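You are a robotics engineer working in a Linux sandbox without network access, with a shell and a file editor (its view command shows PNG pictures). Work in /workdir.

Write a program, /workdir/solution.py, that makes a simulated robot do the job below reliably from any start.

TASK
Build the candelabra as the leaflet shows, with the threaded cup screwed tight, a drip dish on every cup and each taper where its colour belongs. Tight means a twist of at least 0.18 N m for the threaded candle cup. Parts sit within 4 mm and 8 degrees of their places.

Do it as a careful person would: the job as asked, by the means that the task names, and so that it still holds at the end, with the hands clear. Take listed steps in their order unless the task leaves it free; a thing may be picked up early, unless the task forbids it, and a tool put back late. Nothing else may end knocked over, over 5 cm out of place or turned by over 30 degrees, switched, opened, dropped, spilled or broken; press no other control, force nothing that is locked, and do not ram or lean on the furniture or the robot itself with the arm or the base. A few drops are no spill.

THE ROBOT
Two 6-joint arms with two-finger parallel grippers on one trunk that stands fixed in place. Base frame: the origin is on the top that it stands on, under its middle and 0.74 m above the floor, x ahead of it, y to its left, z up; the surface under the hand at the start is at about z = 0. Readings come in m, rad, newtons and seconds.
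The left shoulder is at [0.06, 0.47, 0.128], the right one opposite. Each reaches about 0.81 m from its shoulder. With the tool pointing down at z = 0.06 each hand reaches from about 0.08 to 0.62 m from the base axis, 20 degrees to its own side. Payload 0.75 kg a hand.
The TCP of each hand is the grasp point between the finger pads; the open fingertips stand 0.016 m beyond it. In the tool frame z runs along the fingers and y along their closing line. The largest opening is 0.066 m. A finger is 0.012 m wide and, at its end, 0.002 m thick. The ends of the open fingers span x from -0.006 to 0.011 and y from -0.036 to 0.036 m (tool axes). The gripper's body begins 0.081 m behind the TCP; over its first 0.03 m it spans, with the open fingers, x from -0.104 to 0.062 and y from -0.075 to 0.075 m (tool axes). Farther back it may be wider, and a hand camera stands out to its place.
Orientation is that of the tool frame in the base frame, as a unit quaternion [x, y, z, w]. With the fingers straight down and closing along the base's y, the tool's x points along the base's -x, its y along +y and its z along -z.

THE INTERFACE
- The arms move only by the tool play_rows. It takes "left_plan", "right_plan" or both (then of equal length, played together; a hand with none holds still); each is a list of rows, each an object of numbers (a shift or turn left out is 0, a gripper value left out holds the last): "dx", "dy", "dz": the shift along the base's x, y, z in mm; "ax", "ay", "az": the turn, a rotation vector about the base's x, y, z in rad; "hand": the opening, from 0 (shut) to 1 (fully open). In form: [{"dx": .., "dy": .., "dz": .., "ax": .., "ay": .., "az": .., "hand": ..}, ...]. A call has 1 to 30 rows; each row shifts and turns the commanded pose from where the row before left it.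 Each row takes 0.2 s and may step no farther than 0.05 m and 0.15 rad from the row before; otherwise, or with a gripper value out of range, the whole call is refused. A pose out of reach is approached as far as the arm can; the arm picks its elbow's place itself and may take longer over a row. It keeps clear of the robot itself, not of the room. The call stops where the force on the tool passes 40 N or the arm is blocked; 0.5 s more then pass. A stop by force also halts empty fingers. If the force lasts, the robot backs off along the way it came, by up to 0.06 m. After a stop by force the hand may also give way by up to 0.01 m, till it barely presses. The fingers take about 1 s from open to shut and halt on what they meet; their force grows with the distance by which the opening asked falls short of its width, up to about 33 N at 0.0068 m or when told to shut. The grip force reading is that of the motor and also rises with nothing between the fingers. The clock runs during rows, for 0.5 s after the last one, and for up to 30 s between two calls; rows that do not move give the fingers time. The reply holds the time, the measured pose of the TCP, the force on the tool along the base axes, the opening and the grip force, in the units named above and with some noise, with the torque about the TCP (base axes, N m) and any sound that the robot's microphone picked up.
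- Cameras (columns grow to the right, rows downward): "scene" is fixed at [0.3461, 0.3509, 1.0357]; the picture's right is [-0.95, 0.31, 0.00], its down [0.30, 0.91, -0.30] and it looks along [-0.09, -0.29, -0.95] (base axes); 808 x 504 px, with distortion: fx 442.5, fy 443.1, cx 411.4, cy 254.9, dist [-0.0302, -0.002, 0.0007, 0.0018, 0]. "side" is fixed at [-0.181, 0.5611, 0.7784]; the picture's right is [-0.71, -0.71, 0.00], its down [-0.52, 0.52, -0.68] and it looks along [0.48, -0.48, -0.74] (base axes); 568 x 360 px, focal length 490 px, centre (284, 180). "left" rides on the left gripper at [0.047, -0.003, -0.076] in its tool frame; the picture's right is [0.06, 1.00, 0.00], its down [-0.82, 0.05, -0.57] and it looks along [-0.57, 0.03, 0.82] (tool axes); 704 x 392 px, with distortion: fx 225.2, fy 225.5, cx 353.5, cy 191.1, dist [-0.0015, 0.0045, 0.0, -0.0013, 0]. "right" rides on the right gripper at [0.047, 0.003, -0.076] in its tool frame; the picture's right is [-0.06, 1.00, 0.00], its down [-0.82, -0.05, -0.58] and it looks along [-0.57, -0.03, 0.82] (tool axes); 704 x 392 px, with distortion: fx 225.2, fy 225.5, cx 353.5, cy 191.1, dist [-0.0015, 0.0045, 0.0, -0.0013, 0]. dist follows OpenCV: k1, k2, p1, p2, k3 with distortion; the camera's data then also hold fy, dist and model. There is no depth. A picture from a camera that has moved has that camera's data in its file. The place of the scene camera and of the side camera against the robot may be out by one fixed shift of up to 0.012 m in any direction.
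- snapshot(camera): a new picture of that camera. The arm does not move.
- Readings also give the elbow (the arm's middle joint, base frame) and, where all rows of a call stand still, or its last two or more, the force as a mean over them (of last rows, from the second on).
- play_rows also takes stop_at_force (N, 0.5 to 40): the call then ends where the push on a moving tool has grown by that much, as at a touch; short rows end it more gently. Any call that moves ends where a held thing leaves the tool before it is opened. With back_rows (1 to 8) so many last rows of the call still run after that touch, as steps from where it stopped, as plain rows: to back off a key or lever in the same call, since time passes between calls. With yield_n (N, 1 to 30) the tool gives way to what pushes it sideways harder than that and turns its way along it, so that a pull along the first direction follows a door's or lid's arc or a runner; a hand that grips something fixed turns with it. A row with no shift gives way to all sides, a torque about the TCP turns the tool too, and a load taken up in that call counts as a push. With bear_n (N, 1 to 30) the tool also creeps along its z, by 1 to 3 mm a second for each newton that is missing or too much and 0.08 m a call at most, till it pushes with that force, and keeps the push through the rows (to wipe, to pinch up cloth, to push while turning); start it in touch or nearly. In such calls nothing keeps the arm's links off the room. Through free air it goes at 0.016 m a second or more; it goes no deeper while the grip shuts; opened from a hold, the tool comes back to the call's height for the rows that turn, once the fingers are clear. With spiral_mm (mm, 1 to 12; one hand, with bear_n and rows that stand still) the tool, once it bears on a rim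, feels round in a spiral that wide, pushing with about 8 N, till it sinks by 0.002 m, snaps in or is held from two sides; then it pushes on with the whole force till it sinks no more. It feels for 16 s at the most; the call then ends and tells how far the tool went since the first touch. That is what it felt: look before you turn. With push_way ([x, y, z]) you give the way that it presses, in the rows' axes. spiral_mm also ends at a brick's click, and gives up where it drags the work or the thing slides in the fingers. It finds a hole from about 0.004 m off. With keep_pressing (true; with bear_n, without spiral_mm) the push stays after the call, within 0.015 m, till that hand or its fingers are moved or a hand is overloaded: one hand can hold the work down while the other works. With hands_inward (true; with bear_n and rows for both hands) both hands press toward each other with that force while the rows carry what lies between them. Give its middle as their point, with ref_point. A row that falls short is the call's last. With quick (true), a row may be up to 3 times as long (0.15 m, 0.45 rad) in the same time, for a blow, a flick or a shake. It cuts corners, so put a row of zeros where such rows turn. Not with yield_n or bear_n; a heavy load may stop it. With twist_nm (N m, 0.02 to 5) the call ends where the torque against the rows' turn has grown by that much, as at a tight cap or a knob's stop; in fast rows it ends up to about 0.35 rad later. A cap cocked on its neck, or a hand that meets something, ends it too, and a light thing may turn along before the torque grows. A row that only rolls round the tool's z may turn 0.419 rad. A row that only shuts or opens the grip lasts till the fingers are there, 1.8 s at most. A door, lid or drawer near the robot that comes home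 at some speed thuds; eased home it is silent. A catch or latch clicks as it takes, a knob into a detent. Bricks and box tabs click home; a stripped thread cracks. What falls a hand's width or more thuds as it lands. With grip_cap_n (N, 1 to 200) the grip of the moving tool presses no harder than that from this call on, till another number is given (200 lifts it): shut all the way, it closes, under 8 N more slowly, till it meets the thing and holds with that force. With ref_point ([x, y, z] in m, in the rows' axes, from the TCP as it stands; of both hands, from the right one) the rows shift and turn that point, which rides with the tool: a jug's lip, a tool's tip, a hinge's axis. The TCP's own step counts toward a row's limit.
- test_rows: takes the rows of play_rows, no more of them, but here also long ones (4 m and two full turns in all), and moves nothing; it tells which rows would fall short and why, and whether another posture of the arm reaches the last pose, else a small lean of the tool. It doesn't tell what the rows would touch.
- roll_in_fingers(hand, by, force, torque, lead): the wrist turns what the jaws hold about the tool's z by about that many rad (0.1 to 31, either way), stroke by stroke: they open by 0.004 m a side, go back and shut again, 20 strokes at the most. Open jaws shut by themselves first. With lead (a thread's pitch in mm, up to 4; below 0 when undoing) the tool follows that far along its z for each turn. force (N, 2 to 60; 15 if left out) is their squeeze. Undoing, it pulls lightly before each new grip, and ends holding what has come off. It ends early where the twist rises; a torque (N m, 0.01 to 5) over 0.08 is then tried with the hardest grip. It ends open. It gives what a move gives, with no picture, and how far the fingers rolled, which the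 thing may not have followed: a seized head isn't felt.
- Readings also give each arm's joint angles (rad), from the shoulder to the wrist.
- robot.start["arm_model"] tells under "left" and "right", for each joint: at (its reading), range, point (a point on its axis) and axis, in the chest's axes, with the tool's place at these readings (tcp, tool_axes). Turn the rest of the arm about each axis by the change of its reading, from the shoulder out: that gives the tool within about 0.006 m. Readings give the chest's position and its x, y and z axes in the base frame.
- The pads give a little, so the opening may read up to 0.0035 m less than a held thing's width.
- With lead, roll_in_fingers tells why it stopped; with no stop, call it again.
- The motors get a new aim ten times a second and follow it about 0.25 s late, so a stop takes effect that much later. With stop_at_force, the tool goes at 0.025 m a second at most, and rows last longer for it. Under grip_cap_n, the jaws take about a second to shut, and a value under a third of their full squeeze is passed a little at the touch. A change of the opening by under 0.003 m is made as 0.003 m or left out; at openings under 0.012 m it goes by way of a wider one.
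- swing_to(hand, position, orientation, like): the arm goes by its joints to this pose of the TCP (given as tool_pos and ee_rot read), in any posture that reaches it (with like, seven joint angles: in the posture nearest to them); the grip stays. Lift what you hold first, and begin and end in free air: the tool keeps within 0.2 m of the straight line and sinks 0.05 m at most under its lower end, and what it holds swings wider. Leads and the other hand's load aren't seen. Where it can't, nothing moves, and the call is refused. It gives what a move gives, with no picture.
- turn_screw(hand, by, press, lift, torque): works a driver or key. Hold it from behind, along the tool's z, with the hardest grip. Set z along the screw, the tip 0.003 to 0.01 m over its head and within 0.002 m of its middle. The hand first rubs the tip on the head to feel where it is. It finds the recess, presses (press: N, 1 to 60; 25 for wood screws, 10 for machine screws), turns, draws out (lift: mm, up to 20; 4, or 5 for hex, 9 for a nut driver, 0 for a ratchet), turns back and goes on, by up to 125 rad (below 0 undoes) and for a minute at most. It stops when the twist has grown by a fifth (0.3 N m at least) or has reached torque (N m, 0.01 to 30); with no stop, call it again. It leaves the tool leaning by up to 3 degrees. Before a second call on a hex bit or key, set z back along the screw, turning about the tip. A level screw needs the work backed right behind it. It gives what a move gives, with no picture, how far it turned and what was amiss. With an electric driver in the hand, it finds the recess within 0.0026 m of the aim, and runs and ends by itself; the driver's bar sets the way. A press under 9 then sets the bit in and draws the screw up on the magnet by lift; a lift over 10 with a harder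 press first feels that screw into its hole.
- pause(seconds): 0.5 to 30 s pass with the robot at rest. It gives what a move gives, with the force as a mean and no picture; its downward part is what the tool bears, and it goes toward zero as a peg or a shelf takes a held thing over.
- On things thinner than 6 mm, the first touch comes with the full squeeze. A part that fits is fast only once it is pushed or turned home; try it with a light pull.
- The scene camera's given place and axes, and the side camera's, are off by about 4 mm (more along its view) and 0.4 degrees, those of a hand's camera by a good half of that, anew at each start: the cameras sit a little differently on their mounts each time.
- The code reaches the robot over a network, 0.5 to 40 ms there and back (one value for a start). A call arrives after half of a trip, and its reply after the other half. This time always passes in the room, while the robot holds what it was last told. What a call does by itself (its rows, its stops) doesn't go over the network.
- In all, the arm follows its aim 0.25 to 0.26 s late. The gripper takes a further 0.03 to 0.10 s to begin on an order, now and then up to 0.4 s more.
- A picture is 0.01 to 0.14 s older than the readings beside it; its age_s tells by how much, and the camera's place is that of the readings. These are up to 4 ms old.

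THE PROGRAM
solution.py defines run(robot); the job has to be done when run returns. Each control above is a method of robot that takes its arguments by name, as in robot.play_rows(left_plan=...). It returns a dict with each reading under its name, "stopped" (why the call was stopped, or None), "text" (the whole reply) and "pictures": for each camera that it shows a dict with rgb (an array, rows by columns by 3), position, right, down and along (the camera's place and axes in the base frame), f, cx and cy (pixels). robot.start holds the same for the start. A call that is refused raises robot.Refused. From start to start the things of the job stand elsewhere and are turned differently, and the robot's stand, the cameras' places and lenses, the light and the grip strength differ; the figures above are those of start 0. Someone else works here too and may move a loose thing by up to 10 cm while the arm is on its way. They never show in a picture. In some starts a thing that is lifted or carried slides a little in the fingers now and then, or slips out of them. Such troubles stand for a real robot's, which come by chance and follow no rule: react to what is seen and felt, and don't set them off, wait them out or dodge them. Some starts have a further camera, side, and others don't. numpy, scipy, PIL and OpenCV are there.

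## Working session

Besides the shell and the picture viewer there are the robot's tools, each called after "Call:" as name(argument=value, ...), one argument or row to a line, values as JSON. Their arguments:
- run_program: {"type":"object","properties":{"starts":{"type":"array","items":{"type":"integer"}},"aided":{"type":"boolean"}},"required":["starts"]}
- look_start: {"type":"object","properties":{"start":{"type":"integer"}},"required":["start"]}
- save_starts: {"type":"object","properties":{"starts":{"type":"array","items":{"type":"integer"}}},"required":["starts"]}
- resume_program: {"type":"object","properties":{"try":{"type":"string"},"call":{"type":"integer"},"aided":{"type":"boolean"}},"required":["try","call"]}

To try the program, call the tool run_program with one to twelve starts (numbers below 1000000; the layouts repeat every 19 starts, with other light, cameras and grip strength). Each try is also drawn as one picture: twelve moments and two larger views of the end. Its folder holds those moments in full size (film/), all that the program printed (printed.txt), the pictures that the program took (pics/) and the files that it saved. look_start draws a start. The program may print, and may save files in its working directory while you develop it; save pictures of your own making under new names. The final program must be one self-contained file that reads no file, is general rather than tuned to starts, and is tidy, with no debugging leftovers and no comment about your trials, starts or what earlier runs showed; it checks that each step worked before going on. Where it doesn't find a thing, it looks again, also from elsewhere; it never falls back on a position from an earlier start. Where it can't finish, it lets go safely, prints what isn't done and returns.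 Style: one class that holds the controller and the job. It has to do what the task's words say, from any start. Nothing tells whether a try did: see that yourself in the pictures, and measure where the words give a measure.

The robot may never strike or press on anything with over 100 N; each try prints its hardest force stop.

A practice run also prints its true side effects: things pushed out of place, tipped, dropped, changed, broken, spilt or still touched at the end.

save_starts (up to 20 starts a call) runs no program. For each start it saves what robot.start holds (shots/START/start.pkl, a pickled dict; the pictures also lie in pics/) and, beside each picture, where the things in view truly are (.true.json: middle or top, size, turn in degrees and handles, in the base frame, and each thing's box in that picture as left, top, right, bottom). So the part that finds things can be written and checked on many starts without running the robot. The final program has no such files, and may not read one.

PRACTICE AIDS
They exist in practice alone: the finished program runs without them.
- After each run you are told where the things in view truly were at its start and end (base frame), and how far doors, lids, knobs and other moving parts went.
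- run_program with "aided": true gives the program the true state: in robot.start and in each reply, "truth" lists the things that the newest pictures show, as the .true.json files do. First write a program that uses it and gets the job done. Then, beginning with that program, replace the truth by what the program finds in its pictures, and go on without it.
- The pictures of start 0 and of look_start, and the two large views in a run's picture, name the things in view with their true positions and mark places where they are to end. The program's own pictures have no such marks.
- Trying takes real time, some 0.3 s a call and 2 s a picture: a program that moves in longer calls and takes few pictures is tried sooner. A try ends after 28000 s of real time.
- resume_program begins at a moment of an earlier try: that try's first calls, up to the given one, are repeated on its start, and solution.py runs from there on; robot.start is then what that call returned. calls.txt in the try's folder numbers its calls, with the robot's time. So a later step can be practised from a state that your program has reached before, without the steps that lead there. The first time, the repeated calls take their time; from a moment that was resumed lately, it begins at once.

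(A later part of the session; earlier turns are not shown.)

```bash
cd /workdir && cat src/p2.py
```

```text
def ring(radius, z, count=40):
    angles = np.arange(count) * 2 * np.pi / count
    return np.c_[radius * np.cos(angles), radius * np.sin(angles), np.full(count, z)]


def lathe(profile, count=40):
    return np.array([ring(radius, z, count) for radius, z in profile])


def square_ring(half, z):
    points = ring(1, z)
    points[:, :2] *= half / np.abs(points[:, :2]).max(axis=1, keepdims=True)
    return points


def octagon(half, flat, z):
    quarter = [np.array([[half, -flat, z], [half, flat, z]])]
    return np.vstack([moved(turn(0, 0, side * np.pi / 2), quarter[0]) for side in range(4)])


def prism(sections):
    """A closed solid through rectangles (x0, x1, y0, y1, z)."""
    rings = np.array([[[x1, y0, z], [x1, y1, z], [x0, y1, z], [x0, y0, z]] for x0, x1, y0, y1, z in sections], float)
    return np.array([np.tile(rings[0].mean(axis=0), (4, 1)), *rings, np.tile(rings[-1].mean(axis=0), (4, 1))])


def branch_lofts(reach):
    """An arm of the candelabra: a hub with a square hole, two curved rods and two cups."""
    hub = np.array([square_ring(8.25, 18.1), square_ring(8.25, 2), square_ring(10.25, 0), ring(17.2, 0),
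                    ring(17.2, 18.1), square_ring(8.25, 18.1)])
    cup = lathe([(0, 0), (8.5, 0), (8.5, 11.3), (19.1, 18.7), (19.1, 20.2), (13.5, 20.2), (13.5, 46),
                 (10.6, 46), (10.6, 22), (0, 22)], 32)
    along = np.r_[17 + (reach - 17) * np.array([0, 0.12, 0.25, 0.4, 0.55, 0.7]), reach - 8]
    heights = np.array([11.9, 16, 19.6, 17.4, 13.3, 9.9, 7])
    slopes = np.arctan(np.gradient(heights, along))
    rod = np.array([moved(shift(x, 0, z) @ turn(0, np.pi / 2 - slope, 0), ring(3.75, 0, 16))
                    for x, z, slope in zip(along, heights, slopes)])
    return [hub, cup + [reach, 0, 0], cup - [reach, 0, 0], rod, rod * [-1, -1, 1]]


def lofts_of(kind):
    """The surfaces of a kind of thing in mm, each a stack of closed rings."""
    if kind in ("long arm", "short arm"):
        return branch_lofts(110 if kind == "long arm" else 80)
    if kind.endswith("finger") or kind.endswith("fingertip"):
        lofts = [prism([(-11.9, 20.3, 0, 27.9, -44), (-1.8, 8.15, 0, 1.75, 16)]),
                 prism([(-16, 28, 0, 34, -66), (-14, 28, 0, 34, -52), (-11, 17, 0, 34, -40)])]
        if kind.endswith("tip"):
            lofts = [prism([(-8.2, 15.8, 0, 18.3, -22), (-1.8, 8.15, 0, 1.75, 16)])[1:]]
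        return lofts if kind.startswith("first") else [(loft * [1, -1, 1])[:, ::-1] for loft in lofts]
    return {
        "foot": [lathe([(0, 0), (56, 0), (66.3, 6.2), (56, 12.5), (56, 17.5), (13.8, 37.4), (12.5, 47), (20, 62.2),
                        (12.3, 74.8), (12.3, 77.8), (19.1, 82.5), (19.1, 87.6), (0, 87.6)], 48)],
        "post": [np.array([octagon(7.95, 6.5, 0), octagon(7.95, 6.5, 63.4), octagon(5.9, 4.4, 67.7),
                           octagon(0, 0, 67.7)]), lathe([(3.7, 67.7), (3.7, 80.7), (2, 82), (0, 82)], 16)],
        "bead": [lathe([(10.6, 24), (10.6, 0), (16.5, 0), (19.7, 6), (20.3, 12), (19.7, 18), (16.5, 24), (10.6, 24)])],
        "collar": [lathe([(10.8, 9.6), (10.8, 0), (21.9, 0), (21.9, 9.6), (10.8, 9.6)])],
        "cup": [lathe([(0, 10), (3.5, 10), (3.5, 1.5), (5.4, 0), (14.9, 0), (14.9, 13.2), (19, 17.1), (19, 20.2),
                       (13.55, 20.2), (13.55, 46), (10.6, 46), (10.6, 22), (0, 22)])],
        "dish": [lathe([(14.6, 1.6), (14.6, 0), (17, 0), (27.3, 8.7), (24.9, 8.7), (23.6, 4.8), (21.8, 2.7),
                        (19.5, 1.7), (14.6, 1.6)])],
        "taper": [lathe([(0, 0), (10, 0), (9.1, 106), (1.6, 120), (0, 120)], 32)],
        "rack": [prism([(-23.5, 23.5, -130, 130, 0), (-23.5, 23.5, -130, 130, 30)])],
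        "leaflet": [prism([(0, 3, -210, 210, 0), (155, 158, -210, 210, 252)])],
        "trunk": [np.concatenate([lathe([(0, 0), (50, 0), (50, 35), (35, 80)], 16),
                                  lathe([(35, 600), (0, 600)], 16) - [165, 0, 0]])],
    }[kind]


def surface_points(corners, spacing):
    """Points at about the given spacing on quadrilaterals."""
    points = []
    for a, b, c, d in corners:
        counts = [int(np.linalg.norm(side) / spacing) + 2 for side in (np.maximum(abs(b - a), abs(c - d)), d - a)]
        u, v = np.linspace(0, 1, counts[0])[:, None, None], np.linspace(0, 1, counts[1])[None, :, None]
        points.append(((a + u * (b - a)) * (1 - v) + (d + u * (c - d)) * v).reshape(-1, 3))
    points = np.vstack(points)
    return points[np.unique(np.round(points / spacing), axis=0, return_index=True)[1]]


@lru_cache(maxsize=None)
def shape_of(kind):
    """The mesh of a kind of thing in metres, with its edges and a cloud of points on its surface."""
    vertices, quads = np.zeros((0, 3)), []
    for loft in lofts_of(kind):
        index = len(vertices) + np.arange(loft.shape[0] * loft.shape[1]).reshape(loft.shape[:2])
        after = np.roll(index, -1, axis=1)
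        quads.append(np.stack([index[:-1], after[:-1], after[1:], index[1:]], axis=-1).reshape(-1, 4))
        vertices = np.vstack([vertices, loft.reshape(-1, 3) * MM])
    quads = np.vstack(quads)
    corners = vertices[quads]
    normals = np.cross(corners[:, 2] - corners[:, 0], corners[:, 3] - corners[:, 1])
    normals /= np.linalg.norm(normals, axis=1, keepdims=True)
    same = np.unique(np.round(vertices * 1e6) + 0.0, axis=0, return_inverse=True)[1].ravel()
    ends = np.c_[quads.ravel(), np.roll(quads, -1, axis=1).ravel()]
    key = same[ends].min(axis=1) * len(vertices) + same[ends].max(axis=1)
    order = np.argsort(key, kind="stable")
    order = order[same[ends[order, 0]] != same[ends[order, 1]]]
    shared = np.flatnonzero(np.diff(key[order]) == 0)
    faces = np.c_[order[shared], order[shared + 1]] // 4
    creased = (normals[faces[:, 0]] * normals[faces[:, 1]]).sum(axis=1) < np.cos(28 * DEGREE)
    low, high = vertices.min(axis=0), vertices.max(axis=0)
    return Record(vertices=vertices, quads=quads, normals=normals, centres=corners.mean(axis=1), faces=faces,
                  edges=ends[order[shared]], creased=creased, middle=(low + high) / 2,
                  radius=np.linalg.norm(high - low) / 2,
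                  cloud=surface_points(corners, (10 if kind in ("leaflet", "trunk") else 4) * MM))


def make_view(picture):
    """A picture with its lens, its gradients and its colours against the table's green."""
    rgb = picture["rgb"].astype(np.float32)
    image, soft = cv2.GaussianBlur(rgb, (0, 0), 0.7), cv2.GaussianBlur(rgb, (0, 0), 1.2)
    across, down = cv2.Sobel(soft, -1, 1, 0) / 8, cv2.Sobel(soft, -1, 0, 1) / 8
    red, green, blue = np.moveaxis(np.log(image + 5), 2, 0)
    tints = np.dstack([red - green, blue - green, green])
    table = (tints[..., 0] < -0.1) & (tints[..., 1] < -0.05) & (tints[..., 1] > -0.45)
    tints -= np.median(tints[table], axis=0) if table.mean() > 0.01 else np.float32([-0.25, -0.17, 5.0])
    return Record(image=image, tints=tints, size=np.array(rgb.shape[1::-1]), colours={},
                  gradients=np.dstack([(a * b).sum(axis=2) for a, b in ((across, across), (across, down), (down, down))]),
                  focal=np.array([picture["f"], picture.get("fy", picture["f"])]),
                  centre=np.array([picture["cx"], picture["cy"]]) - 0.5, lens=np.array(picture.get("dist", np.zeros(5))))


def camera_pose(picture):
    pose = shift(*picture["position"])
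    left, _, right = np.linalg.svd(np.array([picture["right"], picture["down"], picture["along"]], float).T)
    pose[:3, :3] = left @ right
    return pose


def colour_map(view, colour):
    """For each pixel, how likely it shows the colour rather than the table or anything else."""
    def closeness(name):
        nearest = np.inf
        for start, end in np.float32(COLOURS[name]) / COLOUR_SPREAD:
            offset, way = view.tints / COLOUR_SPREAD - start, end - start
            offset -= np.clip(offset @ way / (way @ way), 0, 1)[..., None] * way
            nearest = np.minimum(nearest, np.einsum("ijk,ijk->ij", offset, offset))
        return np.exp(-nearest / 2)

    if "table" not in view.colours:
        view.colours["table"] = closeness("table")
    if colour not in view.colours:
        own = closeness(colour)
        view.colours[colour] = own / (own + view.colours["table"] + 0.08)
    return view.colours[colour]


def project(view, points):
    """The pixels of points that are given in the camera's frame."""
    depth = np.maximum(points[..., 2], 1e-3)
    x, y = points[..., 0] / depth, points[..., 1] / depth
    k1, k2, p1, p2, k3 = view.lens
    square = np.minimum(x * x + y * y, 4)
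    gain = 1 + square * (k1 + square * (k2 + square * k3))
    return np.stack([x * gain + 2 * p1 * x * y + p2 * (square + 2 * x * x),
                     y * gain + 2 * p2 * x * y + p1 * (square + 2 * y * y)], axis=-1) * view.focal + view.centre


def in_picture(view, points, border=4):
    pixels = project(view, points)
    return (points[..., 2] > 0.02) & (pixels > border).all(axis=-1) & (pixels < view.size - border - 1).all(axis=-1)


def sample(image, pixels):
    return cv2.remap(image, np.float32(pixels), None, cv2.INTER_LINEAR, borderMode=cv2.BORDER_CONSTANT)


def screen(shape, pose):
    """The faces of a shape that look at the camera; `pose` is in the camera's frame."""
    normals = shape.normals @ pose[:3, :3].T
    corners = moved(pose, shape.vertices)[shape.quads]
    offsets = (normals * corners.mean(axis=1)).sum(axis=1)
    front = (offsets < 0) & (corners[..., 2] > 0.005).all(axis=1)
    flat = corners[front, :, :2] / corners[front, :, 2:]
    return Record(flat=flat, low=flat.min(axis=1), high=flat.max(axis=1), normals=normals[front], offsets=offsets[front])


def hidden(screens, points):
    """Which points, given in the camera's frame, lie behind one of the screens."""
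    result = np.zeros(len(points), bool)
    flat = points[:, :2] / points[:, 2:]
    for faces in screens:
        if not len(faces.flat):
            continue
        near = np.flatnonzero(((flat > faces.low.min(axis=0)) & (flat < faces.high.max(axis=0))).all(axis=1) & ~result)
        x, y = flat[near, :1], flat[near, 1:]
        point, face = np.nonzero((x >= faces.low[:, 0]) & (x <= faces.high[:, 0])
                                 & (y >= faces.low[:, 1]) & (y <= faces.high[:, 1]))
        point, corners = near[point], faces.flat[face]
        sides, arrows = np.roll(corners, -1, axis=1) - corners, flat[point, None] - corners
        inside = (sides[..., 0] * arrows[..., 1] - sides[..., 1] * arrows[..., 0] <= 1e-12).all(axis=1)
        share = faces.offsets[face] / np.minimum((points[point] * faces.normals[face]).sum(axis=1), -1e-12)
        result[point[inside & ((1 - share) * np.linalg.norm(points[point], axis=1) > 1.2 * MM)]] = True
    return result


def contour(view, shape, pose, screens, most=400):
    """Visible points on a shape's silhouette and creases, with their outward normals in the picture."""
    front = ((inverse(pose)[:3, 3] - shape.centres) * shape.normals).sum(axis=1)[shape.faces] > 0
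    rim = front[:, 0] != front[:, 1]
    vertices = moved(pose, shape.vertices)
    chosen = np.flatnonzero((rim | front[:, 0] & shape.creased) & (vertices[shape.edges, 2] > 0.02).all(axis=1))
    ends = project(view, vertices)[shape.edges[chosen]]
    lengths = np.minimum(np.linalg.norm(ends[:, 1] - ends[:, 0], axis=1), 400) + 1e-9
    step = max(2.0, lengths.sum() / most / 2)
    marks = np.arange(step / 2, lengths.sum(), step)
    which = np.searchsorted(np.cumsum(lengths), marks)
    share = ((np.cumsum(lengths)[which] - marks) / lengths[which])[:, None]
    chosen = chosen[which]
    start, end = vertices[shape.edges[chosen, 0]], vertices[shape.edges[chosen, 1]]
    points = start * share + end * (1 - share)
    keep = in_picture(view, points)
    keep[keep] = ~hidden([screen(shape, pose), *screens], points[keep])
    chosen, points, tangents = chosen[keep], points[keep], (end - start)[keep]
    pixels = project(view, points)
    normals = (project(view, points + 1e-3 * tangents) - pixels)[:, ::-1] * [1, -1]
    normals /= np.linalg.norm(normals, axis=1, keepdims=True) + 1e-12
    outward = shape.normals[shape.faces[chosen]].sum(axis=1) @ pose[:3, :3].T
    normals[((project(view, points + 1e-5 * outward) - pixels) * normals).sum(axis=1) < 0] *= -1
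    beside = points + np.c_[2 * normals / view.focal * points[:, 2:], np.zeros(len(points))]
    return Record(points=moved(inverse(pose), points), normals=normals, rim=rim[chosen],
                  outline=rim[chosen] & ~hidden([screen(shape, pose)], 3 * beside))


def likeness(view, colours, line, pixels):
    """Scores placings (rows of pixels) of a contour by the colour step and the edge along it."""
    inner, outer = sample(colours, pixels - 1.3 * line.normals), sample(colours, pixels + 1.7 * line.normals)
    x, y = line.normals.T
    strength = np.einsum("ijk,jk->ij", sample(view.gradients, pixels), np.float32(np.c_[x * x, 2 * x * y, y * y]))
    edge = np.sqrt(np.clip(strength, 0, 100)) / 10
    step = (inner - outer) @ line.outline / max(line.outline.sum(), 0.2 * len(x))
    return (step + edge[:, line.rim].sum(axis=1) / max(line.rim.sum(), 1)) / 2


def nearest_edges(view, pixels, normals, reach):
    """How far along its normal the likeliest edge lies from each pixel, and how strong that edge is."""
    steps = np.arange(-reach - 1, reach + 1.01, 0.5)
    lines = pixels[:, None] + steps[:, None] * normals[:, None]
    profile = sum(sample(view.image, lines + side * normals[:, None, ::-1] * [1, -1]) for side in (-1, 0, 1)) / 3
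    slope = np.linalg.norm(profile[:, 2:] - profile[:, :-2], axis=2)
    before, peak, after, steps = slope[:, :-2], slope[:, 1:-1], slope[:, 2:], steps[2:-2]
    merit = ((peak >= before) & (peak > after)) * np.minimum(peak, 40) * np.exp(-0.5 * (steps / (0.6 * reach)) ** 2)
    best = np.arange(len(merit)), merit.argmax(axis=1)
    fraction = (before - after)[best] / np.minimum((before - 2 * peak + after)[best], -1e-6)
    return steps[best[1]] + 0.25 * np.clip(fraction, -1, 1), np.where(merit[best] > 0, peak[best], 0)


def pixel_jacobian(view, pose, points):
    """How the pixels of a shape's points move with a twist of its pose."""
    seen = moved(pose, points)
    by_shift = np.stack([project(view, seen + 1e-6 * axis) - project(view, seen) for axis in np.eye(3)], axis=2) * 1e6
    return np.dstack([by_shift, np.cross((seen - pose[:3, 3])[:, None], by_shift)])


def edge_evidence(view, pose, line, reach):
    """The normal equations that pull a contour onto the picture's edges, and the share that lies on them."""
    pixels = project(view, moved(pose, line.points))
    gaps, strengths = nearest_edges(view, pixels, line.normals, reach)
    weights = np.clip((strengths - 3) / 12, 0, 1) / (1 + (gaps / (0.3 * reach)) ** 2) ** 2
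    rows = np.einsum("ij,ijk->ik", line.normals, pixel_jacobian(view, pose, line.points))
    agreement = ((np.abs(gaps) < 0.9) & (strengths > 4))[line.rim].sum() / max(line.rim.sum(), 1)
    return rows.T @ (rows * weights[:, None]), rows.T @ (gaps * weights), agreement, weights.mean()
```

```bash
cd /workdir && cat src/p3.py
```

```text
def grounded(kind, attitude):
    """The pose in which a thing that is turned so touches the table, with its middle over the origin."""
    shape = shape_of(kind)
    x, y, _ = moved(attitude, shape.middle)
    return shift(-x, -y, -moved(attitude, shape.vertices)[:, 2].min()) @ attitude


def rests_of(kind, fallen):
    """For each way in which a kind of thing may rest, its poses over the origin of the table."""
    if kind == "leaflet":
        return [[turn(0, 0, yaw * DEGREE) for yaw in range(-40, 40, 2)]]
    ways = []
    for tilt in RESTS.get(kind, (0,))[:None if fallen else 1]:
        rest = shift(0, 0, 8 * MM * (kind == "taper" and tilt == 0)) @ grounded(kind, turn(tilt * DEGREE, 0, 0))
        span = 2 * np.pi if tilt % 180 else np.pi * (kind in ("long arm", "short arm", "rack"))
        ways.append([turn(0, 0, yaw) @ rest for yaw in np.arange(0, span + 0.01, 9 * MM / shape_of(kind).radius)])
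    return ways


def likely_poses(view, to_camera, colours, kind, rests, count):
    """The poses on the table in which a shape covers its colour best, and no more than that."""
    shape = shape_of(kind)
    step = (8 if kind == "leaflet" else 3) * MM
    spots = np.stack(np.meshgrid(*[np.arange(low, high, step) for low, high in TABLE], [0.0]), axis=-1).reshape(-1, 3)
    inside = shape.cloud[np.linspace(0, len(shape.cloud) - 1, 48).astype(int)]
    nearby = cv2.dilate(colours, np.ones((7, 7), np.uint8))
    middles = moved(to_camera, spots + moved(rests[0], shape.middle) * [kind == "leaflet", 0, 1])
    pixels = np.clip(project(view, middles), 0, view.size - 1).astype(int)
    spots = spots[in_picture(view, middles, 0) & (nearby[pixels[:, 1], pixels[:, 0]] > 0.4)][:30000]
    if not len(spots):
        return []
    ways = ring(1, 0, 16)
    scores = []
    for rest in rests:
        cloud = moved(rest, shape.cloud)
        around = cloud[(cloud @ ways.T).argmax(axis=0)] + 9 * MM * ways
        probes = np.vstack([moved(rest, inside), around]) @ to_camera[:3, :3].T
        values = sample(colours, project(view, np.float32(moved(to_camera, spots)[:, None] + probes)))
        scores.append(values[:, :len(inside)].mean(axis=1) - 0.8 * values[:, len(inside):].mean(axis=1))
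    best, scores, poses = np.argmax(scores, axis=0), np.max(scores, axis=0), []
    while len(poses) < count and scores.max() > 0.15:
        peak = scores.argmax()
        poses.append(shift(*spots[peak]) @ rests[best[peak]])
        scores[np.linalg.norm(spots - spots[peak], axis=1) < 15 * MM] = 0
    return poses


def align(view, colours, shape, pose, prior, screens):
    """Fits a shape to the picture from a pose in the camera's frame that is known to the covariance `prior`."""
    line = contour(view, shape, pose, screens, most=150)
    if line.rim.sum() < 12:
        return None
    motion = pixel_jacobian(view, pose, line.points)
    values, vectors = np.linalg.eigh(prior)
    root, twist = vectors * np.sqrt(np.maximum(values, 0)), np.zeros(6)
    blur = np.sqrt(((motion @ root) ** 2).sum(axis=(1, 2)).mean())
    if blur > 1.2:
        pixels, random, draw = project(view, moved(pose, line.points)), np.random.default_rng(0), np.zeros(6)
        for scale, count in ((1.4, 60 * blur ** 2), (min(1.0, 4 / blur), 500), (min(0.5, 1.5 / blur), 300)):
            draws = np.vstack([draw, draw + scale * random.standard_normal((int(min(count, 6000)), 6))])
            shifts = np.float32(draws @ root.T) @ np.float32(motion.reshape(-1, 6).T)
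            scores = likeness(view, colours, line, np.float32(pixels) + shifts.reshape(len(draws), -1, 2))
            draw = draws[np.argmax(scores - 0.004 * (draws ** 2).sum(axis=1))]
        twist = root @ draw
    for reaches in ((4, 3, 3), (2, 2, 2)):
        line = contour(view, shape, nudged(pose, twist), screens)
        if line.rim.sum() < 12:
            return None
        for reach in reaches:
            weight, pull, agreement, support = edge_evidence(view, nudged(pose, twist), line, reach)
            pull = pull + weight @ twist
            twist = prior @ np.linalg.solve(np.eye(6) + weight @ prior, pull)
    pose = nudged(pose, twist)
    pixels = project(view, moved(pose, line.points))[None]
    inner = pixels[:, line.rim] - 1.5 * line.normals[line.rim]
    return Record(pose=pose, weight=weight, pull=pull - weight @ twist, agreement=agreement, size=line.rim.sum(),
                  support=support, score=likeness(view, colours, line, pixels)[0], colour=sample(colours, inner).mean(),
                  table=sample(view.colours["table"], inner).mean())


@lru_cache(maxsize=None)
def hand_spheres(opening):
    """Spheres (x, y, z, radius) that cover the gripper, for an opening in whole mm."""
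    finger = shape_of("first finger").cloud
    finger = finger[np.unique(np.round(finger / (7 * MM)), axis=0, return_index=True)[1]]
    finger = np.c_[finger + [0, opening * MM / 2, 0], np.zeros(len(finger))]
    spheres = [finger, finger * [1, -1, 1, 1], [[0, 0, z, 0.04] for z in (-0.14, -0.17, -0.2)]]
    for box in (((-32, 32), (-75, 75), (-125, -76)), ((-104, -30), (-28, 28), (-150, -81)),
                ((30, 66), (-25, 25), (-120, -66))):
        grid = np.meshgrid(*[np.linspace(low + 10, high - 10, (high - low) // 20 + 1) for low, high in box], [14])
        spheres.append(np.stack(grid, axis=-1).reshape(-1, 4) * MM)
    return np.vstack(spheres)


def link_spheres(points):
    """Spheres that cover the upper arm and the forearm."""
    centres = np.vstack([np.linspace(points[1], points[2], 8), np.linspace(points[2], points[3], 9)])
    return np.c_[centres, np.full(len(centres), 0.045)]


def placed(pose, spheres):
    return np.c_[moved(pose, spheres[:, :3]), spheres[:, 3]]


def clearance(obstacles, spheres, most=0.04):
    """The smallest gap between the spheres and the obstacles, up to `most`."""
    for radius in np.unique(spheres[:, 3])[::-1]:
        if most > 0:
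            gaps = obstacles.query(spheres[spheres[:, 3] == radius, :3], distance_upper_bound=radius + most)[0] - radius
            most = min(most, gaps.min())
    return most


def headroom(spheres):
    """The smallest gap between the spheres and the table."""
    return (spheres[:, 2] - spheres[:, 3]).min()


@lru_cache(maxsize=None)
def surface_of(kind):
    return cKDTree(shape_of(kind).cloud)


def strain(hand, angles):
    """How awkward a posture is, or each of many; infinite beyond the joints' limits."""
    angles = angles * [-np.sign(hand.shoulder[1]), 1, 1, 1, 1, 1]
    margins = np.minimum(angles - JOINT_LOW, JOINT_HIGH - angles)
    cost = np.exp(-np.abs(margins) / [0.08, 0.2, 0.2, 0.2, 0.2, 0.2]) + [0, 0, 0, 0.15, 0, 0.08] * angles ** 2
    return np.where(margins.min(axis=-1) < 0, np.inf, cost.sum(axis=-1))


@lru_cache(maxsize=None)
def grasps_of(kind, purpose):
    """The ways to hold a part in order to "carry", "screw" or "turn" it, as poses of the tool in its frame."""
    def grasp(frame, tilt, depth, width, dislike, slack=20):
        pose = frame @ pointing(tilt * DEGREE) @ shift(-2 * MM * (purpose != "screw"), 0, depth * MM - FINGERTIP)
        return Record(pose=pose, point=frame[:3, 3], width=width, dislike=dislike,
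                      opening=min(width + slack, int(FULL_OPENING / MM)))

    width, heights, standing, lying = GRIPS[kind]
    if purpose == "screw":
        return [grasp(shift(0, 0, heights[0] * MM), 0, standing, width, 0)]
    if purpose == "carry":
        return [grasp(turn(0, 0, azimuth * DEGREE) @ shift(0, 0, height * MM), tilt, standing, width,
                      0.1 * rank + ((tilt - 25) / 25) ** 2 + 0.5 * (azimuth / 90) ** 2)
                for rank, height in enumerate(heights) for tilt in (-20, 0, 15, 27, 40, 46, 52)
                for azimuth in (range(-90, 90, 10) if kind.endswith("arm") else (0,))]
    if kind.endswith("arm"):
        return [grasp(shift(x * MM, 0, 18 * MM) @ turn(roll * DEGREE, 0, 0), tilt, 6, 7, 2 + abs(tilt) / 50, 13)
                for x in (-35, 35) for roll in (-140, -102, -60, -40, 40, 60, 102, 140) for tilt in (-20, 0, 20)]
    grasps = [grasp(shift(0, 0, heights[0] * MM), side * tilt, depth, width, abs(tilt - 45) / 50 + (slack < 20), slack)
              for side in (1, -1) for tilt in (35, 45, 55, 70, 90, 110, 135, 180)
              for depth, slack in ((lying, 20), (lying / 2, 12))]
    if kind == "cup":
        grasps += [grasp(shift(0, 0, 23 * MM) @ turn(side * np.pi / 2, 0, 0), 0, 10, 46, 2) for side in (1, -1)]
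    return grasps


@lru_cache(maxsize=None)
def spins_of(kind):
    """The turns about its own axis that leave a part as it is."""
    return np.array([turn(0, 0, angle * DEGREE) for angle in range(0, 360, 180 if kind.endswith("arm") else 10)])
```

```bash
cd /workdir && cat src/p4.py
```

```text
class CandelabraBuilder:
    """Controls the robot and builds the candelabra."""

    def __init__(self, robot):
        self.robot = robot
        self.state, self.covariance = np.zeros(0), np.zeros((0, 0))
        self.hands = [self.new_hand(name) for name in ("left", "right")]
        self.fixed_cameras = [self.new_body(name, local=camera_pose(picture), spreads=spread(8, 8, 0.5, 0.5))
                              for name, picture in robot.start["pictures"].items() if name in ("scene", "side")]
        self.things = [self.new_body(kind, colour=colour) for kind, colour in THINGS]
        self.trunk = self.new_body("trunk", local=np.eye(4))
        self.foot = self.named("foot")[0]
        self.post = self.new_body("post", self.foot, shift(0, 0, 88 * MM), spread(0, spin=30), "brass")
        self.things.append(self.post)
        self.steps = self.leaflet_steps()
        self.mirages, self.arranged = [], False

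    # What is known: the poses of hands, cameras and things, in one filter.

    def new_states(self, spreads):
        index = slice(len(self.state), len(self.state) + len(spreads))
        self.state = np.pad(self.state, (0, len(spreads)))
        self.covariance = np.pad(self.covariance, (0, len(spreads)))
        self.covariance[index, index] = np.diag(spreads ** 2)
        return index

    def new_body(self, kind, parent=None, local=None, spreads=np.zeros(6), colour=None):
        """A camera or thing at a pose in its parent's frame; without a pose it is yet to be found."""
        return Record(index=self.new_states(spreads), kind=kind, parent=parent, local=local, colour=colour,
                      last_seen=None, fallen=False)

    def new_hand(self, name):
        start = self.robot.start
        shoulder = np.add(start["chest position"], start["arm_model"][name]["point"][1])
        hand = Record(index=self.new_states(ARM_SPREAD), kind="hand", name=name, parent=None, shoulder=shoulder,
                      senses=np.array([-1, 1, 1, -1, 1, -1]) if name == "left" else np.ones(6), angles=None,
                      backlash=np.zeros(6), lead=np.zeros(6), bias=np.zeros(6), grasp=None, free_height=0.0)
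        self.state[hand.index][BACKLASH] = 0.002
        hand.fingers = [self.new_body(kind, hand) for kind in ("first finger", "second finger")]
        self.read(hand, start)
        hand.command = hand.reading
        mount = inverse(arm_chain(shoulder, hand.angles)[0]) @ camera_pose(start["pictures"][name])
        hand.camera = self.new_body(name, hand, mount, spread(4, 4, 0.2, 0.2))
        return hand

    def named(self, kind, colour=None):
        return [thing for thing in self.things if thing.kind == kind and colour in (None, thing.colour)]

    @staticmethod
    def lineage(body):
        """The body and all that it rests on."""
        bodies = [body]
        while bodies[-1].parent is not None:
            bodies.append(bodies[-1].parent)
        return bodies

    def is_built(self, thing):
        return any(body is self.foot for body in self.lineage(thing))

    def known(self):
        return [thing for thing in self.things
                if all(body.kind == "hand" or body.local is not None for body in self.lineage(thing))]

    @staticmethod
    def joint_errors(hand, angles):
        """The matrix that gives the errors of the joints from the first states of an arm."""
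        sag = np.eye(6)[:, 1:5] * gravity_load(*arm_chain(hand.shoulder, angles))
        return np.hstack([np.eye(6), sag, -np.diag(hand.backlash), np.eye(6)])

    def true_chain(self, hand):
        errors = self.state[hand.index]
        angles = hand.angles + hand.joint_errors @ errors[:BASE.start]
        tool, points, axes = arm_chain(hand.shoulder + errors[BASE], angles)
        return tool @ shift(*errors[TOOL]), points, axes

    def pose_of(self, body):
        if body is None:
            return np.eye(4)
        if body.kind == "hand":
            return self.true_chain(body)[0]
        return self.pose_of(body.parent) @ nudged(body.local, self.state[body.index])

    def jacobian_of(self, body):
        """How a body's pose changes with the state."""
        jacobian = np.zeros((6, len(self.state)))
        if body.kind == "hand":
            tool, points, axes = self.true_chain(body)
            jacobian[:, body.index] = np.hstack([arm_jacobian(tool, points, axes) @ body.joint_errors,
                                                 np.eye(6)[:, :3], both(tool)[:, :3]])
            return jacobian
        parent = self.pose_of(body.parent)
        if body.parent is not None:
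            jacobian = carry((self.pose_of(body) - parent)[:3, 3]) @ self.jacobian_of(body.parent)
        jacobian[:, body.index] += both(parent)
        return jacobian

    def seen_from(self, camera, body):
        """A body's pose in the frame of a camera, and how that changes with the state."""
        eye, pose = self.pose_of(camera), self.pose_of(body)
        jacobian = self.jacobian_of(body) - carry((pose - eye)[:3, 3]) @ self.jacobian_of(camera)
        return inverse(eye) @ pose, both(eye).T @ jacobian

    def attach(self, body, parent, pose, spreads):
        """Starts the estimate of a body anew, at a pose in the base frame."""
        body.parent, body.local = parent, inverse(self.pose_of(parent)) @ pose
        self.state[body.index] = self.covariance[body.index] = self.covariance[:, body.index] = 0
        self.loosen(body, spreads)

    def loosen(self, body, spreads):
        self.covariance[body.index, body.index] += np.diag(spreads ** 2)

    def absorb(self, camera, body, fit):
        """Corrects the state by a fitted pose, trusting it no further than the shape's model goes."""
        sight = fit.pose[:3, 3]
        floor = np.diag(spread(0.15, 0.15, 0.25, 0.25) ** 2) * (400 if body.kind in ("rack", "leaflet") else 1)
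        floor[:3, :3] += 0.008 ** 2 * np.outer(sight, sight) + 0.0005 ** 2 * (sight @ sight) * np.eye(3)
        soften = np.linalg.inv(np.eye(6) + fit.weight @ floor)
        weight, pull, before = soften @ fit.weight, soften @ fit.pull, self.state
        for _ in range(3):
            pose, jacobian = self.seen_from(camera, body)
            shared = self.covariance @ jacobian.T
            gain = shared @ np.linalg.inv(np.eye(6) + weight @ jacobian @ shared)
            self.state = before + gain @ (pull + weight @ (difference(fit.pose, pose) + jacobian @ (self.state - before)))
        self.covariance = self.covariance - gain @ weight @ shared.T
        self.covariance = (self.covariance + self.covariance.T) / 2

    # Looking.

    def view_of(self, camera):
        view = make_view(self.robot.snapshot(camera=camera.kind)["pictures"][camera.kind])
        view.camera, view.fits = camera, {}
        return view

    def screens(self, view):
        """What may hide something else from the view, by the id of each body."""
        to_camera = inverse(self.pose_of(view.camera))
        bodies = self.known() + (view.camera.parent.fingers if view.camera.parent else [])
        return {id(body): screen(shape_of(body.kind), to_camera @ self.pose_of(body)) for body in bodies}

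    def confirm(self, view, body, screens=None):
        """Fits a known body to the view and, if it is there, learns from it."""
        others = [faces for key, faces in (screens or self.screens(view)).items() if key != id(body)]
        pose, jacobian = self.seen_from(view.camera, body)
        fit = view.fits[id(body)] = align(view, colour_map(view, body.colour), shape_of(body.kind), pose,
                                          jacobian @ self.covariance @ jacobian.T, others)
        if fit is not None:
            fit.good = fit.agreement > 0.55 and fit.table < 0.35 and fit.colour > 0.15
            if fit.good:
                self.absorb(view.camera, body, fit)
        return fit is not None and fit.good

    def study(self, view, first=()):
        """Confirms the known things in a view, those given and the largest first."""
        to_camera = inverse(self.pose_of(view.camera))

        def apparent_size(thing):
            shape = shape_of(thing.kind)
            points = moved(to_camera @ self.pose_of(thing), shape.cloud[::10])
            return in_picture(view, points).mean() * min(shape.radius, 0.07) / np.linalg.norm(points.mean(axis=0))

        sizes = {id(thing): apparent_size(thing) for thing in self.known()}
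        things = [thing for thing in self.known() if sizes[id(thing)] * view.focal[0] > 12
                  and (thing is not self.post or self.post_turn_known())]
        things.sort(key=lambda thing: (thing.kind in ("leaflet", "rack"), id(thing) not in map(id, first), -sizes[id(thing)]))
        for _ in range(2):
            screens = self.screens(view)
            things = [thing for thing in things if not self.confirm(view, thing, screens)]

    def post_turn_known(self):
        return self.covariance[self.post.index, self.post.index][5, 5] < (10 * DEGREE) ** 2

    def shows(self, view, thing):
        """Whether the view bore out a thing, judged together with what is built on the same foot."""
        built = self.is_built(thing)
        fits = [view.fits.get(id(other)) for other in self.known()
                if other is thing or built and self.is_built(other)]
        return sum(fit.size * (1 if fit.good else -1) for fit in fits if fit is not None) > 0

    def look(self, hand, *wanted):
        """Takes a picture with a hand's camera, which has to show the wanted things about where they should be."""
        view = self.view_of(hand.camera)
        roots = [self.foot if self.is_built(thing) else thing for thing in wanted]
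        self.study(view, roots)
        for thing, root in zip(wanted, roots):
            for doubt in (3, 9):
                if not self.shows(view, thing):
                    self.loosen(root, self.doubt_about(root, doubt))
                    self.study(view, [root])
            if not self.shows(view, thing) and root.parent is None:
                self.mirages.append((root.kind, self.pose_of(root)[:3, 3]))
                self.lose(root)
                raise RuntimeError(f"the {root.kind} isn't where it was")
        return view

    def doubt_about(self, thing, size):
        """How a thing may have moved unseen, by about `size` mm."""
        if thing.parent is not None and thing.parent.kind == "hand":
            return np.array([size * MM, 0.1 * size * MM, size * MM, 0.5 * size * DEGREE, 2 * size * DEGREE, 0.5 * size * DEGREE])
        return self.resting_spread(thing, self.pose_of(thing), size, size / 2) * [1, 1, 0, 0.3, 0.3, 1]

    def missing(self):
        return [thing for thing in self.things if thing.local is None]

    def lose(self, thing, fallen=False):
        """Gives up the estimate of a thing's pose."""
        thing.last_seen, thing.fallen = self.pose_of(thing)[:3, 3], thing.fallen or fallen
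        thing.parent = thing.local = None
        if thing is self.foot:
            self.loosen(self.post, spread(0, spin=30))

    def claim(self, view, least=0.62):
        """Searches a view for all things that are missing; a camera far away isn't believed twice about a place."""
        for thing in self.missing():
            for score, fit, pose in self.detect(view, thing):
                mirage = any(kind == thing.kind and np.linalg.norm(place - pose[:3, 3]) < 0.02 for kind, place in self.mirages)
                if score > least and fit.agreement > 0.3 and not (mirage and fit.pose[2, 3] > 0.25):
                    self.attach(thing, None, pose, self.resting_spread(thing, pose, 60, 15))
                    self.absorb(view.camera, thing, fit)
                    break

    def detect(self, view, thing):
        """Searches the whole table in the view for things of one kind; gives the poses, best first."""
        eye, shape = self.pose_of(view.camera), shape_of(thing.kind)
        screens = self.screens(view)
        if thing.kind == "taper":
            screens.pop(id(self.named("rack")[0]), None)
        free = np.ones(view.size[::-1], np.float32)
        for faces in screens.values():
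            for corners in project(view, np.dstack([faces.flat, np.ones(faces.flat.shape[:2])])):
                cv2.fillConvexPoly(free, np.int32(np.clip(corners, -4000, 4000) * 8), 0, shift=3)
        colours, found, screens = colour_map(view, thing.colour) * free, [], list(self.screens(view).values())
        for rests in rests_of(thing.kind, thing.fallen):
            for pose in likely_poses(view, inverse(eye), colours, thing.kind, rests, 10):
                prior = both(eye).T @ np.diag(self.resting_spread(thing, pose, 4, 3) ** 2) @ both(eye)
                fit = align(view, colours, shape, inverse(eye) @ pose, prior, screens)
                if fit is not None:
                    found.append((fit.score, fit, eye @ fit.pose))
        return sorted(found, key=lambda entry: -entry[0])

    @staticmethod
    def resting_spread(thing, pose, across, spin):
        """How well a thing on the table is known; round things that stand upright have no spin."""
        if thing.kind == "taper":
            return spread(across, 1, 1.5, spin * (pose[2, 2] < 0.9))
        spins = thing.kind in ("long arm", "short arm", "rack", "leaflet") or pose[2, 2] < 0.9
        return spread(across, 0.2, 0.2 if pose[2, 2] > 0.9 else 3, spin * spins)

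    def read(self, hand, reply):
        """Takes in a hand's readings."""
        hand.reading = shift(*reply[hand.name + "_tool_pos"])
        hand.reading[:3, :3] = Rotation.from_quat(reply[hand.name + "_ee_rot"]).as_matrix()
        angles = np.array(reply[hand.name + "_joint angles"])[[0, 1, 3, 4, 5, 6]] * hand.senses
        tool, points, axes = arm_chain(hand.shoulder, angles)
        weights = np.array([12, 12, 12, 1.4, 1.4, 1.4])
        jacobian = arm_jacobian(tool, points, axes) * weights[:, None]
        angles += np.linalg.solve(jacobian.T @ jacobian + np.eye(6), jacobian.T @ (weights * difference(hand.reading, tool)))
        if hand.angles is not None:
            step = angles - hand.angles
            hand.backlash = np.clip(hand.backlash + step / 0.005, -1, 1)
            wander = np.arange(hand.index.start, hand.index.stop)[WANDER]
            kept = np.exp(-np.linalg.norm(step) / 0.5 - np.minimum(np.abs(step), 0.005) * 6)
            self.state[wander] *= kept
            self.covariance[wander] *= kept[:, None]
            self.covariance[:, wander] *= kept
            self.covariance[wander, wander] += (1 - kept ** 2) * ARM_SPREAD[WANDER] ** 2
        hand.angles, hand.joint_errors = angles, self.joint_errors(hand, angles)
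        hand.gap = reply[hand.name + "_finger_gap"]
        for finger, side in zip(hand.fingers, (1, -1)):
            finger.local = shift(0, side * hand.gap / 2, 0)
```

```bash
cd /workdir && cat src/p5.py
```

```text
    # Moving.  A move that goes wrong raises RuntimeError, from which the job recovers.

    def play(self, hand, poses, opening=None, touching=False, **options):
        """Commands the tool through poses; tells whether nothing stopped it, as only a `touching` move may be."""
        twists = []
        for before, after in zip([hand.command, *poses], poses):
            twist = difference(after, before)
            count = int(max(np.linalg.norm(twist[:3]) / 0.048, np.linalg.norm(twist[3:]) / 0.14)) + 1
            twists += [twist / count] * count
        rows = [dict(zip(("dx", "dy", "dz", "ax", "ay", "az"), map(float, twist * ROW_UNITS))) for twist in twists]
        if opening is not None:
            rows[0]["hand"] = min(opening * MM / FULL_OPENING, 1.0)
        for first in range(0, len(rows), 30):
            if not self.accept(hand, self.robot.play_rows(**{hand.name + "_plan": rows[first:first + 30]}, **options)):
                if touching:
                    return False
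                raise RuntimeError(f"the {hand.name} arm was stopped on its way")
        hand.command = poses[-1]
        return True

    def accept(self, hand, reply):
        """Takes in the reply to a hand's move; tells whether the move went as commanded."""
        for each in self.hands:
            self.read(each, reply)
        stopped = reply["stopped"] or "out of reach" in reply["text"]
        if stopped:
            self.note("accept", reply["stopped"] or "out of reach")
            hand.command, hand.lead = hand.reading, -hand.bias
        part = self.part_in(hand)
        if part and hand.grasp and (not self.holds(hand) or "left the tool" in str(reply["stopped"])):
            self.lose(part, fallen=True)
            hand.grasp = None
            raise RuntimeError(f"the {part.kind} slipped out of the fingers")
        return not stopped

    def part_in(self, hand):
        return next((thing for thing in self.things if thing.parent is hand), None)

    @staticmethod
    def holds(hand):
        return -5 < hand.gap / MM - hand.grasp.width < 4

    def follow(self, hand, postures, **options):
        """Moves through joint readings, leading each joint by its friction."""
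        aims = []
        for before, after in zip([hand.angles, *postures], postures):
            hand.lead = np.where(np.abs(after - before) > 0.0004, JOINT_FRICTION * np.sign(after - before), hand.lead)
            aims += [angles + hand.bias + hand.lead for angles in ([after] if aims else [before, after])]
        if self.play(hand, [arm_chain(hand.shoulder, aim)[0] for aim in aims], **options) and not options.get("touching"):
            hand.bias = np.clip(aims[-1] - hand.lead - hand.angles, -0.08, 0.08)

    def angles_for(self, hand, tool):
        """The joint readings at which the tool truly has this pose."""
        errors = self.state[hand.index]
        angles = arm_angles(hand.shoulder + errors[BASE], tool @ shift(*-errors[TOOL]))
        angles = angles - self.joint_errors(hand, angles) @ errors[:BASE.start]
        backlash = np.clip(hand.backlash + (angles - hand.angles) / 0.005, -1, 1)
        return angles + errors[BACKLASH] * (backlash - hand.backlash)

    def glide(self, hand, tool, step=12 * MM, **options):
        """Moves the tool along a straight line."""
        start = self.pose_of(hand)
        twist = difference(tool, start)
        count = int(max(np.linalg.norm(twist[:3]) / step, np.linalg.norm(twist[3:]) / 0.06)) + 1
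        postures = [self.angles_for(hand, nudged(start, twist * (row + 1) / count)) for row in range(count)]
        self.follow(hand, postures, **options)

    def reach(self, hand, tool, tolerance=1.2 * MM):
        """Glides to a pose in free air and makes up for what the soft joints fall short."""
        for _ in range(4):
            self.glide(hand, tool)
            if np.linalg.norm(difference(tool, self.pose_of(hand))[:3]) < tolerance:
                break

    def trim(self, hand, offset):
        """Shifts the tool a little, coming in from the same side each time so that the joints stick alike."""
        goal = shift(*offset) @ hand.command
        sideways = np.cross([0, 0, 1], goal[:3, 3] - hand.shoulder)
        back = 3 * MM * sideways / np.linalg.norm(sideways) + [0, 0, 8 * MM]
        self.play(hand, [shift(*share * back) @ goal for share in (1, 1, 0.4, 0, 0)])

    def sink(self, hand, depth, sideways=(0, 0)):
        """Lowers the tool slowly without turning its aim."""
        shares = np.linspace(0, 1, int(depth / (2.5 * MM)) + 2)[1:]
        poses = [shift(*share * np.r_[sideways, -depth]) @ hand.command for share in shares]
        self.play(hand, poses, touching=True)

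    def rise(self, hand, height):
        """Lifts the tool straight up, as far as the arm's reach allows."""
        while height > 5 * MM and self.angles_for(hand, shift(0, 0, height) @ self.pose_of(hand))[2] < 0.35:
            height -= 5 * MM
        self.glide(hand, shift(0, 0, height) @ self.pose_of(hand))

    def set_opening(self, hand, opening):
        self.play(hand, [hand.command], opening, touching=True, grip_cap_n=GRIP_FORCE)

    def travel(self, hand, tool, opening=None):
        """Takes the tool to a pose by a way that keeps clear of everything known."""
        postures = self.free_way(hand, self.angles_for(hand, tool), opening)
        if postures is None:
            raise RuntimeError(f"the {hand.name} arm has no free way")
        hand.free_height = 0.0
        self.follow(hand, postures, opening=opening)
        hand.free_height = tool[2, 3]

    # Planning.

    def layout(self):
        """The kind and pose of everything that isn't in a hand, by id."""
        return {id(thing): (thing.kind, self.pose_of(thing)) for thing in [*self.known(), self.trunk]
                if self.lineage(thing)[-1].kind != "hand"}

    @staticmethod
    def obstacles(layout, without=None, extra=np.zeros((0, 3))):
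        clouds = [moved(pose, shape_of(kind).cloud) for key, (kind, pose) in layout.items() if key != id(without)]
        return cKDTree(np.vstack([extra, *clouds]), balanced_tree=False)

    def other(self, hand):
        return self.hands[hand is self.hands[0]]

    def arm_shell(self, hand):
        """Points on the outside of an arm as it stands."""
        tool, points, _ = self.true_chain(hand)
        spheres = np.vstack([placed(tool, hand_spheres(66)), link_spheres(points)])
        return np.vstack([spheres[:, :3] + spheres[:, 3:] * way for way in (*np.eye(3), *-np.eye(3))])

    def free_way(self, hand, goal, opening):
        """Postures, one to a row, that lead to the goal without touching anything."""
        obstacles = self.obstacles(self.layout(), extra=self.arm_shell(self.other(hand)))
        spheres = hand_spheres(max(int(hand.gap / MM), opening or 0))
        for thing in self.known():
            if self.lineage(thing)[-1] is hand:
                cloud = moved(inverse(self.pose_of(hand)) @ self.pose_of(thing), shape_of(thing.kind).cloud[::4])
                spheres = np.vstack([spheres, np.c_[cloud, np.zeros(len(cloud))]])
        errors = hand.joint_errors @ self.state[hand.index][:BASE.start]

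        def room(angles):
            tool, points, _ = arm_chain(hand.shoulder, angles + errors)
            arm = np.vstack([placed(tool, spheres), link_spheres(points)])
            return clearance(obstacles, arm, min(headroom(arm), 0.035))

        start, random = hand.angles, np.random.default_rng(0)
        ends = [arm_chain(hand.shoulder, angles)[0] for angles in (start, goal)]
        ways = [[start, goal]]
        for scale in np.linspace(0.2, 1.0, 120):
            lifts = random.normal([0, 0, 0.1, 0, 0, 0], [0.07, 0.07, 0.06, 0.15, 0.15, 0.15], (2, 6)) * scale
            vias = [arm_angles(hand.shoulder, nudged(end, lift)) for end, lift in zip(ends, lifts)]
            vias.append(arm_angles(hand.shoulder, nudged(arm_chain(hand.shoulder, (start + goal) / 2)[0], lifts.sum(axis=0))))
            ways += [[start, *chosen, goal] for chosen in (vias[:1], vias[1:2], vias[2:], vias[:2])
                     if all(strain(hand, via) < np.inf for via in chosen)]
        ways.sort(key=lambda way: sum(self.rows_between(*leg) for leg in zip(way, way[1:])))
        rooms = room(start), room(goal)
        for wanted in (0.03, 0.018, 0.01):
            for way in ways:
                postures = np.vstack([np.linspace(before, after, int(self.rows_between(before, after)) + 2)[1:]
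                                      for before, after in zip(way, way[1:])])
                checks = np.vstack([postures[:-1], (postures + np.vstack([start, postures[:-1]])) / 2])
                if all(room(angles) > min(wanted, *(end - 3 * MM + 0.004 * self.rows_between(angles, fixed)
                                                    for end, fixed in zip(rooms, (start, goal))))
                       for angles in random.permutation(checks)):
                    return list(postures)
        return None

    @staticmethod
    def rows_between(before, after):
        """Enough rows for a move of the joints that no row is too long or turns too far."""
        step = np.abs(after - before)
        return max(np.linalg.norm(step * [0.65, 0.65, 0.5, 0.15, 0.2, 0]) / 0.04, np.linalg.norm(step) / 0.095)

    def postures_for(self, hand, tools):
        """About the joint readings for poses of the tool, good enough to judge them by."""
        return arm_angles(hand.shoulder, tools) - self.state[hand.index][:6]

    def site(self, kind, pose, grasps, lift, obstacles):
        """The ways to take or leave a part at a pose: for each hand and grasp, a bound on the cost and the best way."""
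        tools = pose @ spins_of(kind)[None] @ np.array([grasp.pose for grasp in grasps])[:, None]
        slant = np.where(tools[..., 2, 2] < -0.45, 4 * tools[..., 2, 1] ** 2, np.inf)
        costs = np.array([slant + sum(strain(hand, self.postures_for(hand, shift(0, 0, z) @ tools)) for z in (0, lift))
                          for hand in self.hands])

        @lru_cache(maxsize=None)
        def best(side, index):
            hand, spheres, result = self.hands[side], hand_spheres(grasps[index].opening), (np.inf, None)
            for spin in np.argsort(costs[side, index]):
                cost, tool = costs[side, index, spin], tools[index, spin]
                if cost >= result[0]:
                    break
                swept = np.vstack([placed(shift(0, 0, z) @ tool, spheres) for z in (0, 0.012, lift / 2, lift)])
                if headroom(swept) < -1.5 * MM or headroom(swept[swept[:, 3] > 0]) < 2 * MM:
                    continue
                links = link_spheres(arm_chain(hand.shoulder, arm_angles(hand.shoulder, tool))[1])
                room = clearance(surface_of(kind), placed(inverse(pose), swept), 10 * MM) + 1.5 * MM
                room = clearance(obstacles, np.vstack([swept, links]), room)
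                if room > 3 * MM:
                    result = min(result, (cost + 3 * np.exp(-room / (4 * MM)), tool), key=lambda way: way[0])
            return result

        return Record(pose=pose, grasps=grasps, bounds=costs.min(axis=2), best=best)

    def transfer(self, part, source, target, seating=False):
        """The best way to take a part from one site to another with one hand, if there is any."""
        dislikes = np.array([grasp.dislike for grasp in source.grasps])
        bounds, best = dislikes + source.bounds / 2 + target.bounds, Record(cost=np.inf)
        for side, index in zip(*np.unravel_index(np.argsort(bounds, axis=None), bounds.shape)):
            if bounds[side, index] >= best.cost:
                break
            first, take = source.best(side, index)
            second, give = target.best(side, index) if take is not None else (np.inf, None)
            if dislikes[index] + first / 2 + second < best.cost:
                best = Record(cost=dislikes[index] + first / 2 + second, hand=self.hands[side], part=part, take=take,
                              grasp=source.grasps[index], source=source.pose, seating=seating,
                              target=give @ inverse(take) @ source.pose)
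        return best if best.cost < np.inf else None

    def free_spots(self, kind, obstacles):
        """Places on the table with room around them for a part: some that both hands reach, and some for each."""
        spots = np.array([shift(x, y, 0) for x in np.arange(0.08, 0.56, 0.02) for y in np.arange(-0.46, 0.47, 0.02)])
        flat = cKDTree(obstacles.data[obstacles.data[:, 2] < 0.3, :2])
        room = flat.query(spots[:, :2, 3])[0] - np.abs(shape_of(kind).vertices[:, :2]).max()
        tools = spots[:, None] @ np.array([spin @ shift(0, 0, 0.05) @ pointing(tilt * DEGREE)
                                           for spin in spins_of("cup")[::4] for tilt in (10, 35)])
        left, right = (strain(hand, self.postures_for(hand, tools)).min(axis=1) for hand in self.hands)
        crowding = np.where(room > 0.025, 40 * np.maximum(0.08 - room, 0) + 2 * np.abs(spots[:, 1, 3]), np.inf)
        chosen = []
        for cost in [left + right] * 6 + [3 * left, 3 * right] * 3:
            if (cost + crowding).min() < np.inf:
                chosen.append(spots[np.argmin(cost + crowding)])
                crowding[np.linalg.norm((spots - chosen[-1])[:, :2, 3], axis=1) < 0.06] = np.inf
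        return chosen

    @staticmethod
    def stands(kind, spots, tilt=0):
        """Poses in which a part may be set down at the spots, tilted by so many degrees."""
        rest = grounded(kind, turn(tilt * DEGREE, 0, 0))
        yaws = range(0, 360, 45) if tilt else range(0, 180, 45) if kind.endswith("arm") else (0,)
        return [spot @ turn(0, 0, yaw * DEGREE) @ rest for spot in spots for yaw in yaws]

    def route(self, part, seat, lift, layout, stops):
        """Transfers that bring a part to its seat, with so many stops on the table; None if there are none."""
        @lru_cache(maxsize=None)
        def site(place, purpose):
            return self.site(part.kind, poses[place], grasps_of(part.kind, purpose), HOVER, obstacles)

        @lru_cache(maxsize=None)
        def leg(start, end):
            purposes = ("carry", "turn") if upright[start] and upright[end] else ("turn",)
            return next(filter(None, (self.transfer(part, site(start, each), site(end, each)) for each in purposes)), None)

        @lru_cache(maxsize=None)
        def last(start):
            return upright[start] and self.transfer(part, site(start, final), goal, seating=True)

        poses, obstacles = [layout[id(part)][1]], self.obstacles(layout, without=part)
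        final = "screw" if part.kind == "cup" else "carry"
        goal = self.site(part.kind, seat, grasps_of(part.kind, final), lift, obstacles)
        if stops:
            spots = self.free_spots(part.kind, obstacles)
            poses += self.stands(part.kind, spots)
            poses += self.stands(part.kind, spots[::2], max(RESTS[part.kind][:2])) if poses[0][2, 2] < 0.9 else []
        upright, places = [pose[2, 2] > 0.9 for pose in poses], range(1, len(poses))
        routes = [[[last(0)]],
                  ([leg(0, stop), last(stop)] for stop in places if last(stop)),
                  ([leg(0, first), leg(first, stop), last(stop)] for first in places if leg(0, first)
                   for stop in islice(filter(last, places), 3))][stops]
        return min(islice(filter(all, routes), 8), key=self.cost_of, default=None)

    @staticmethod
    def cost_of(route):
        return sum(leg.cost + 2 for leg in route)
```

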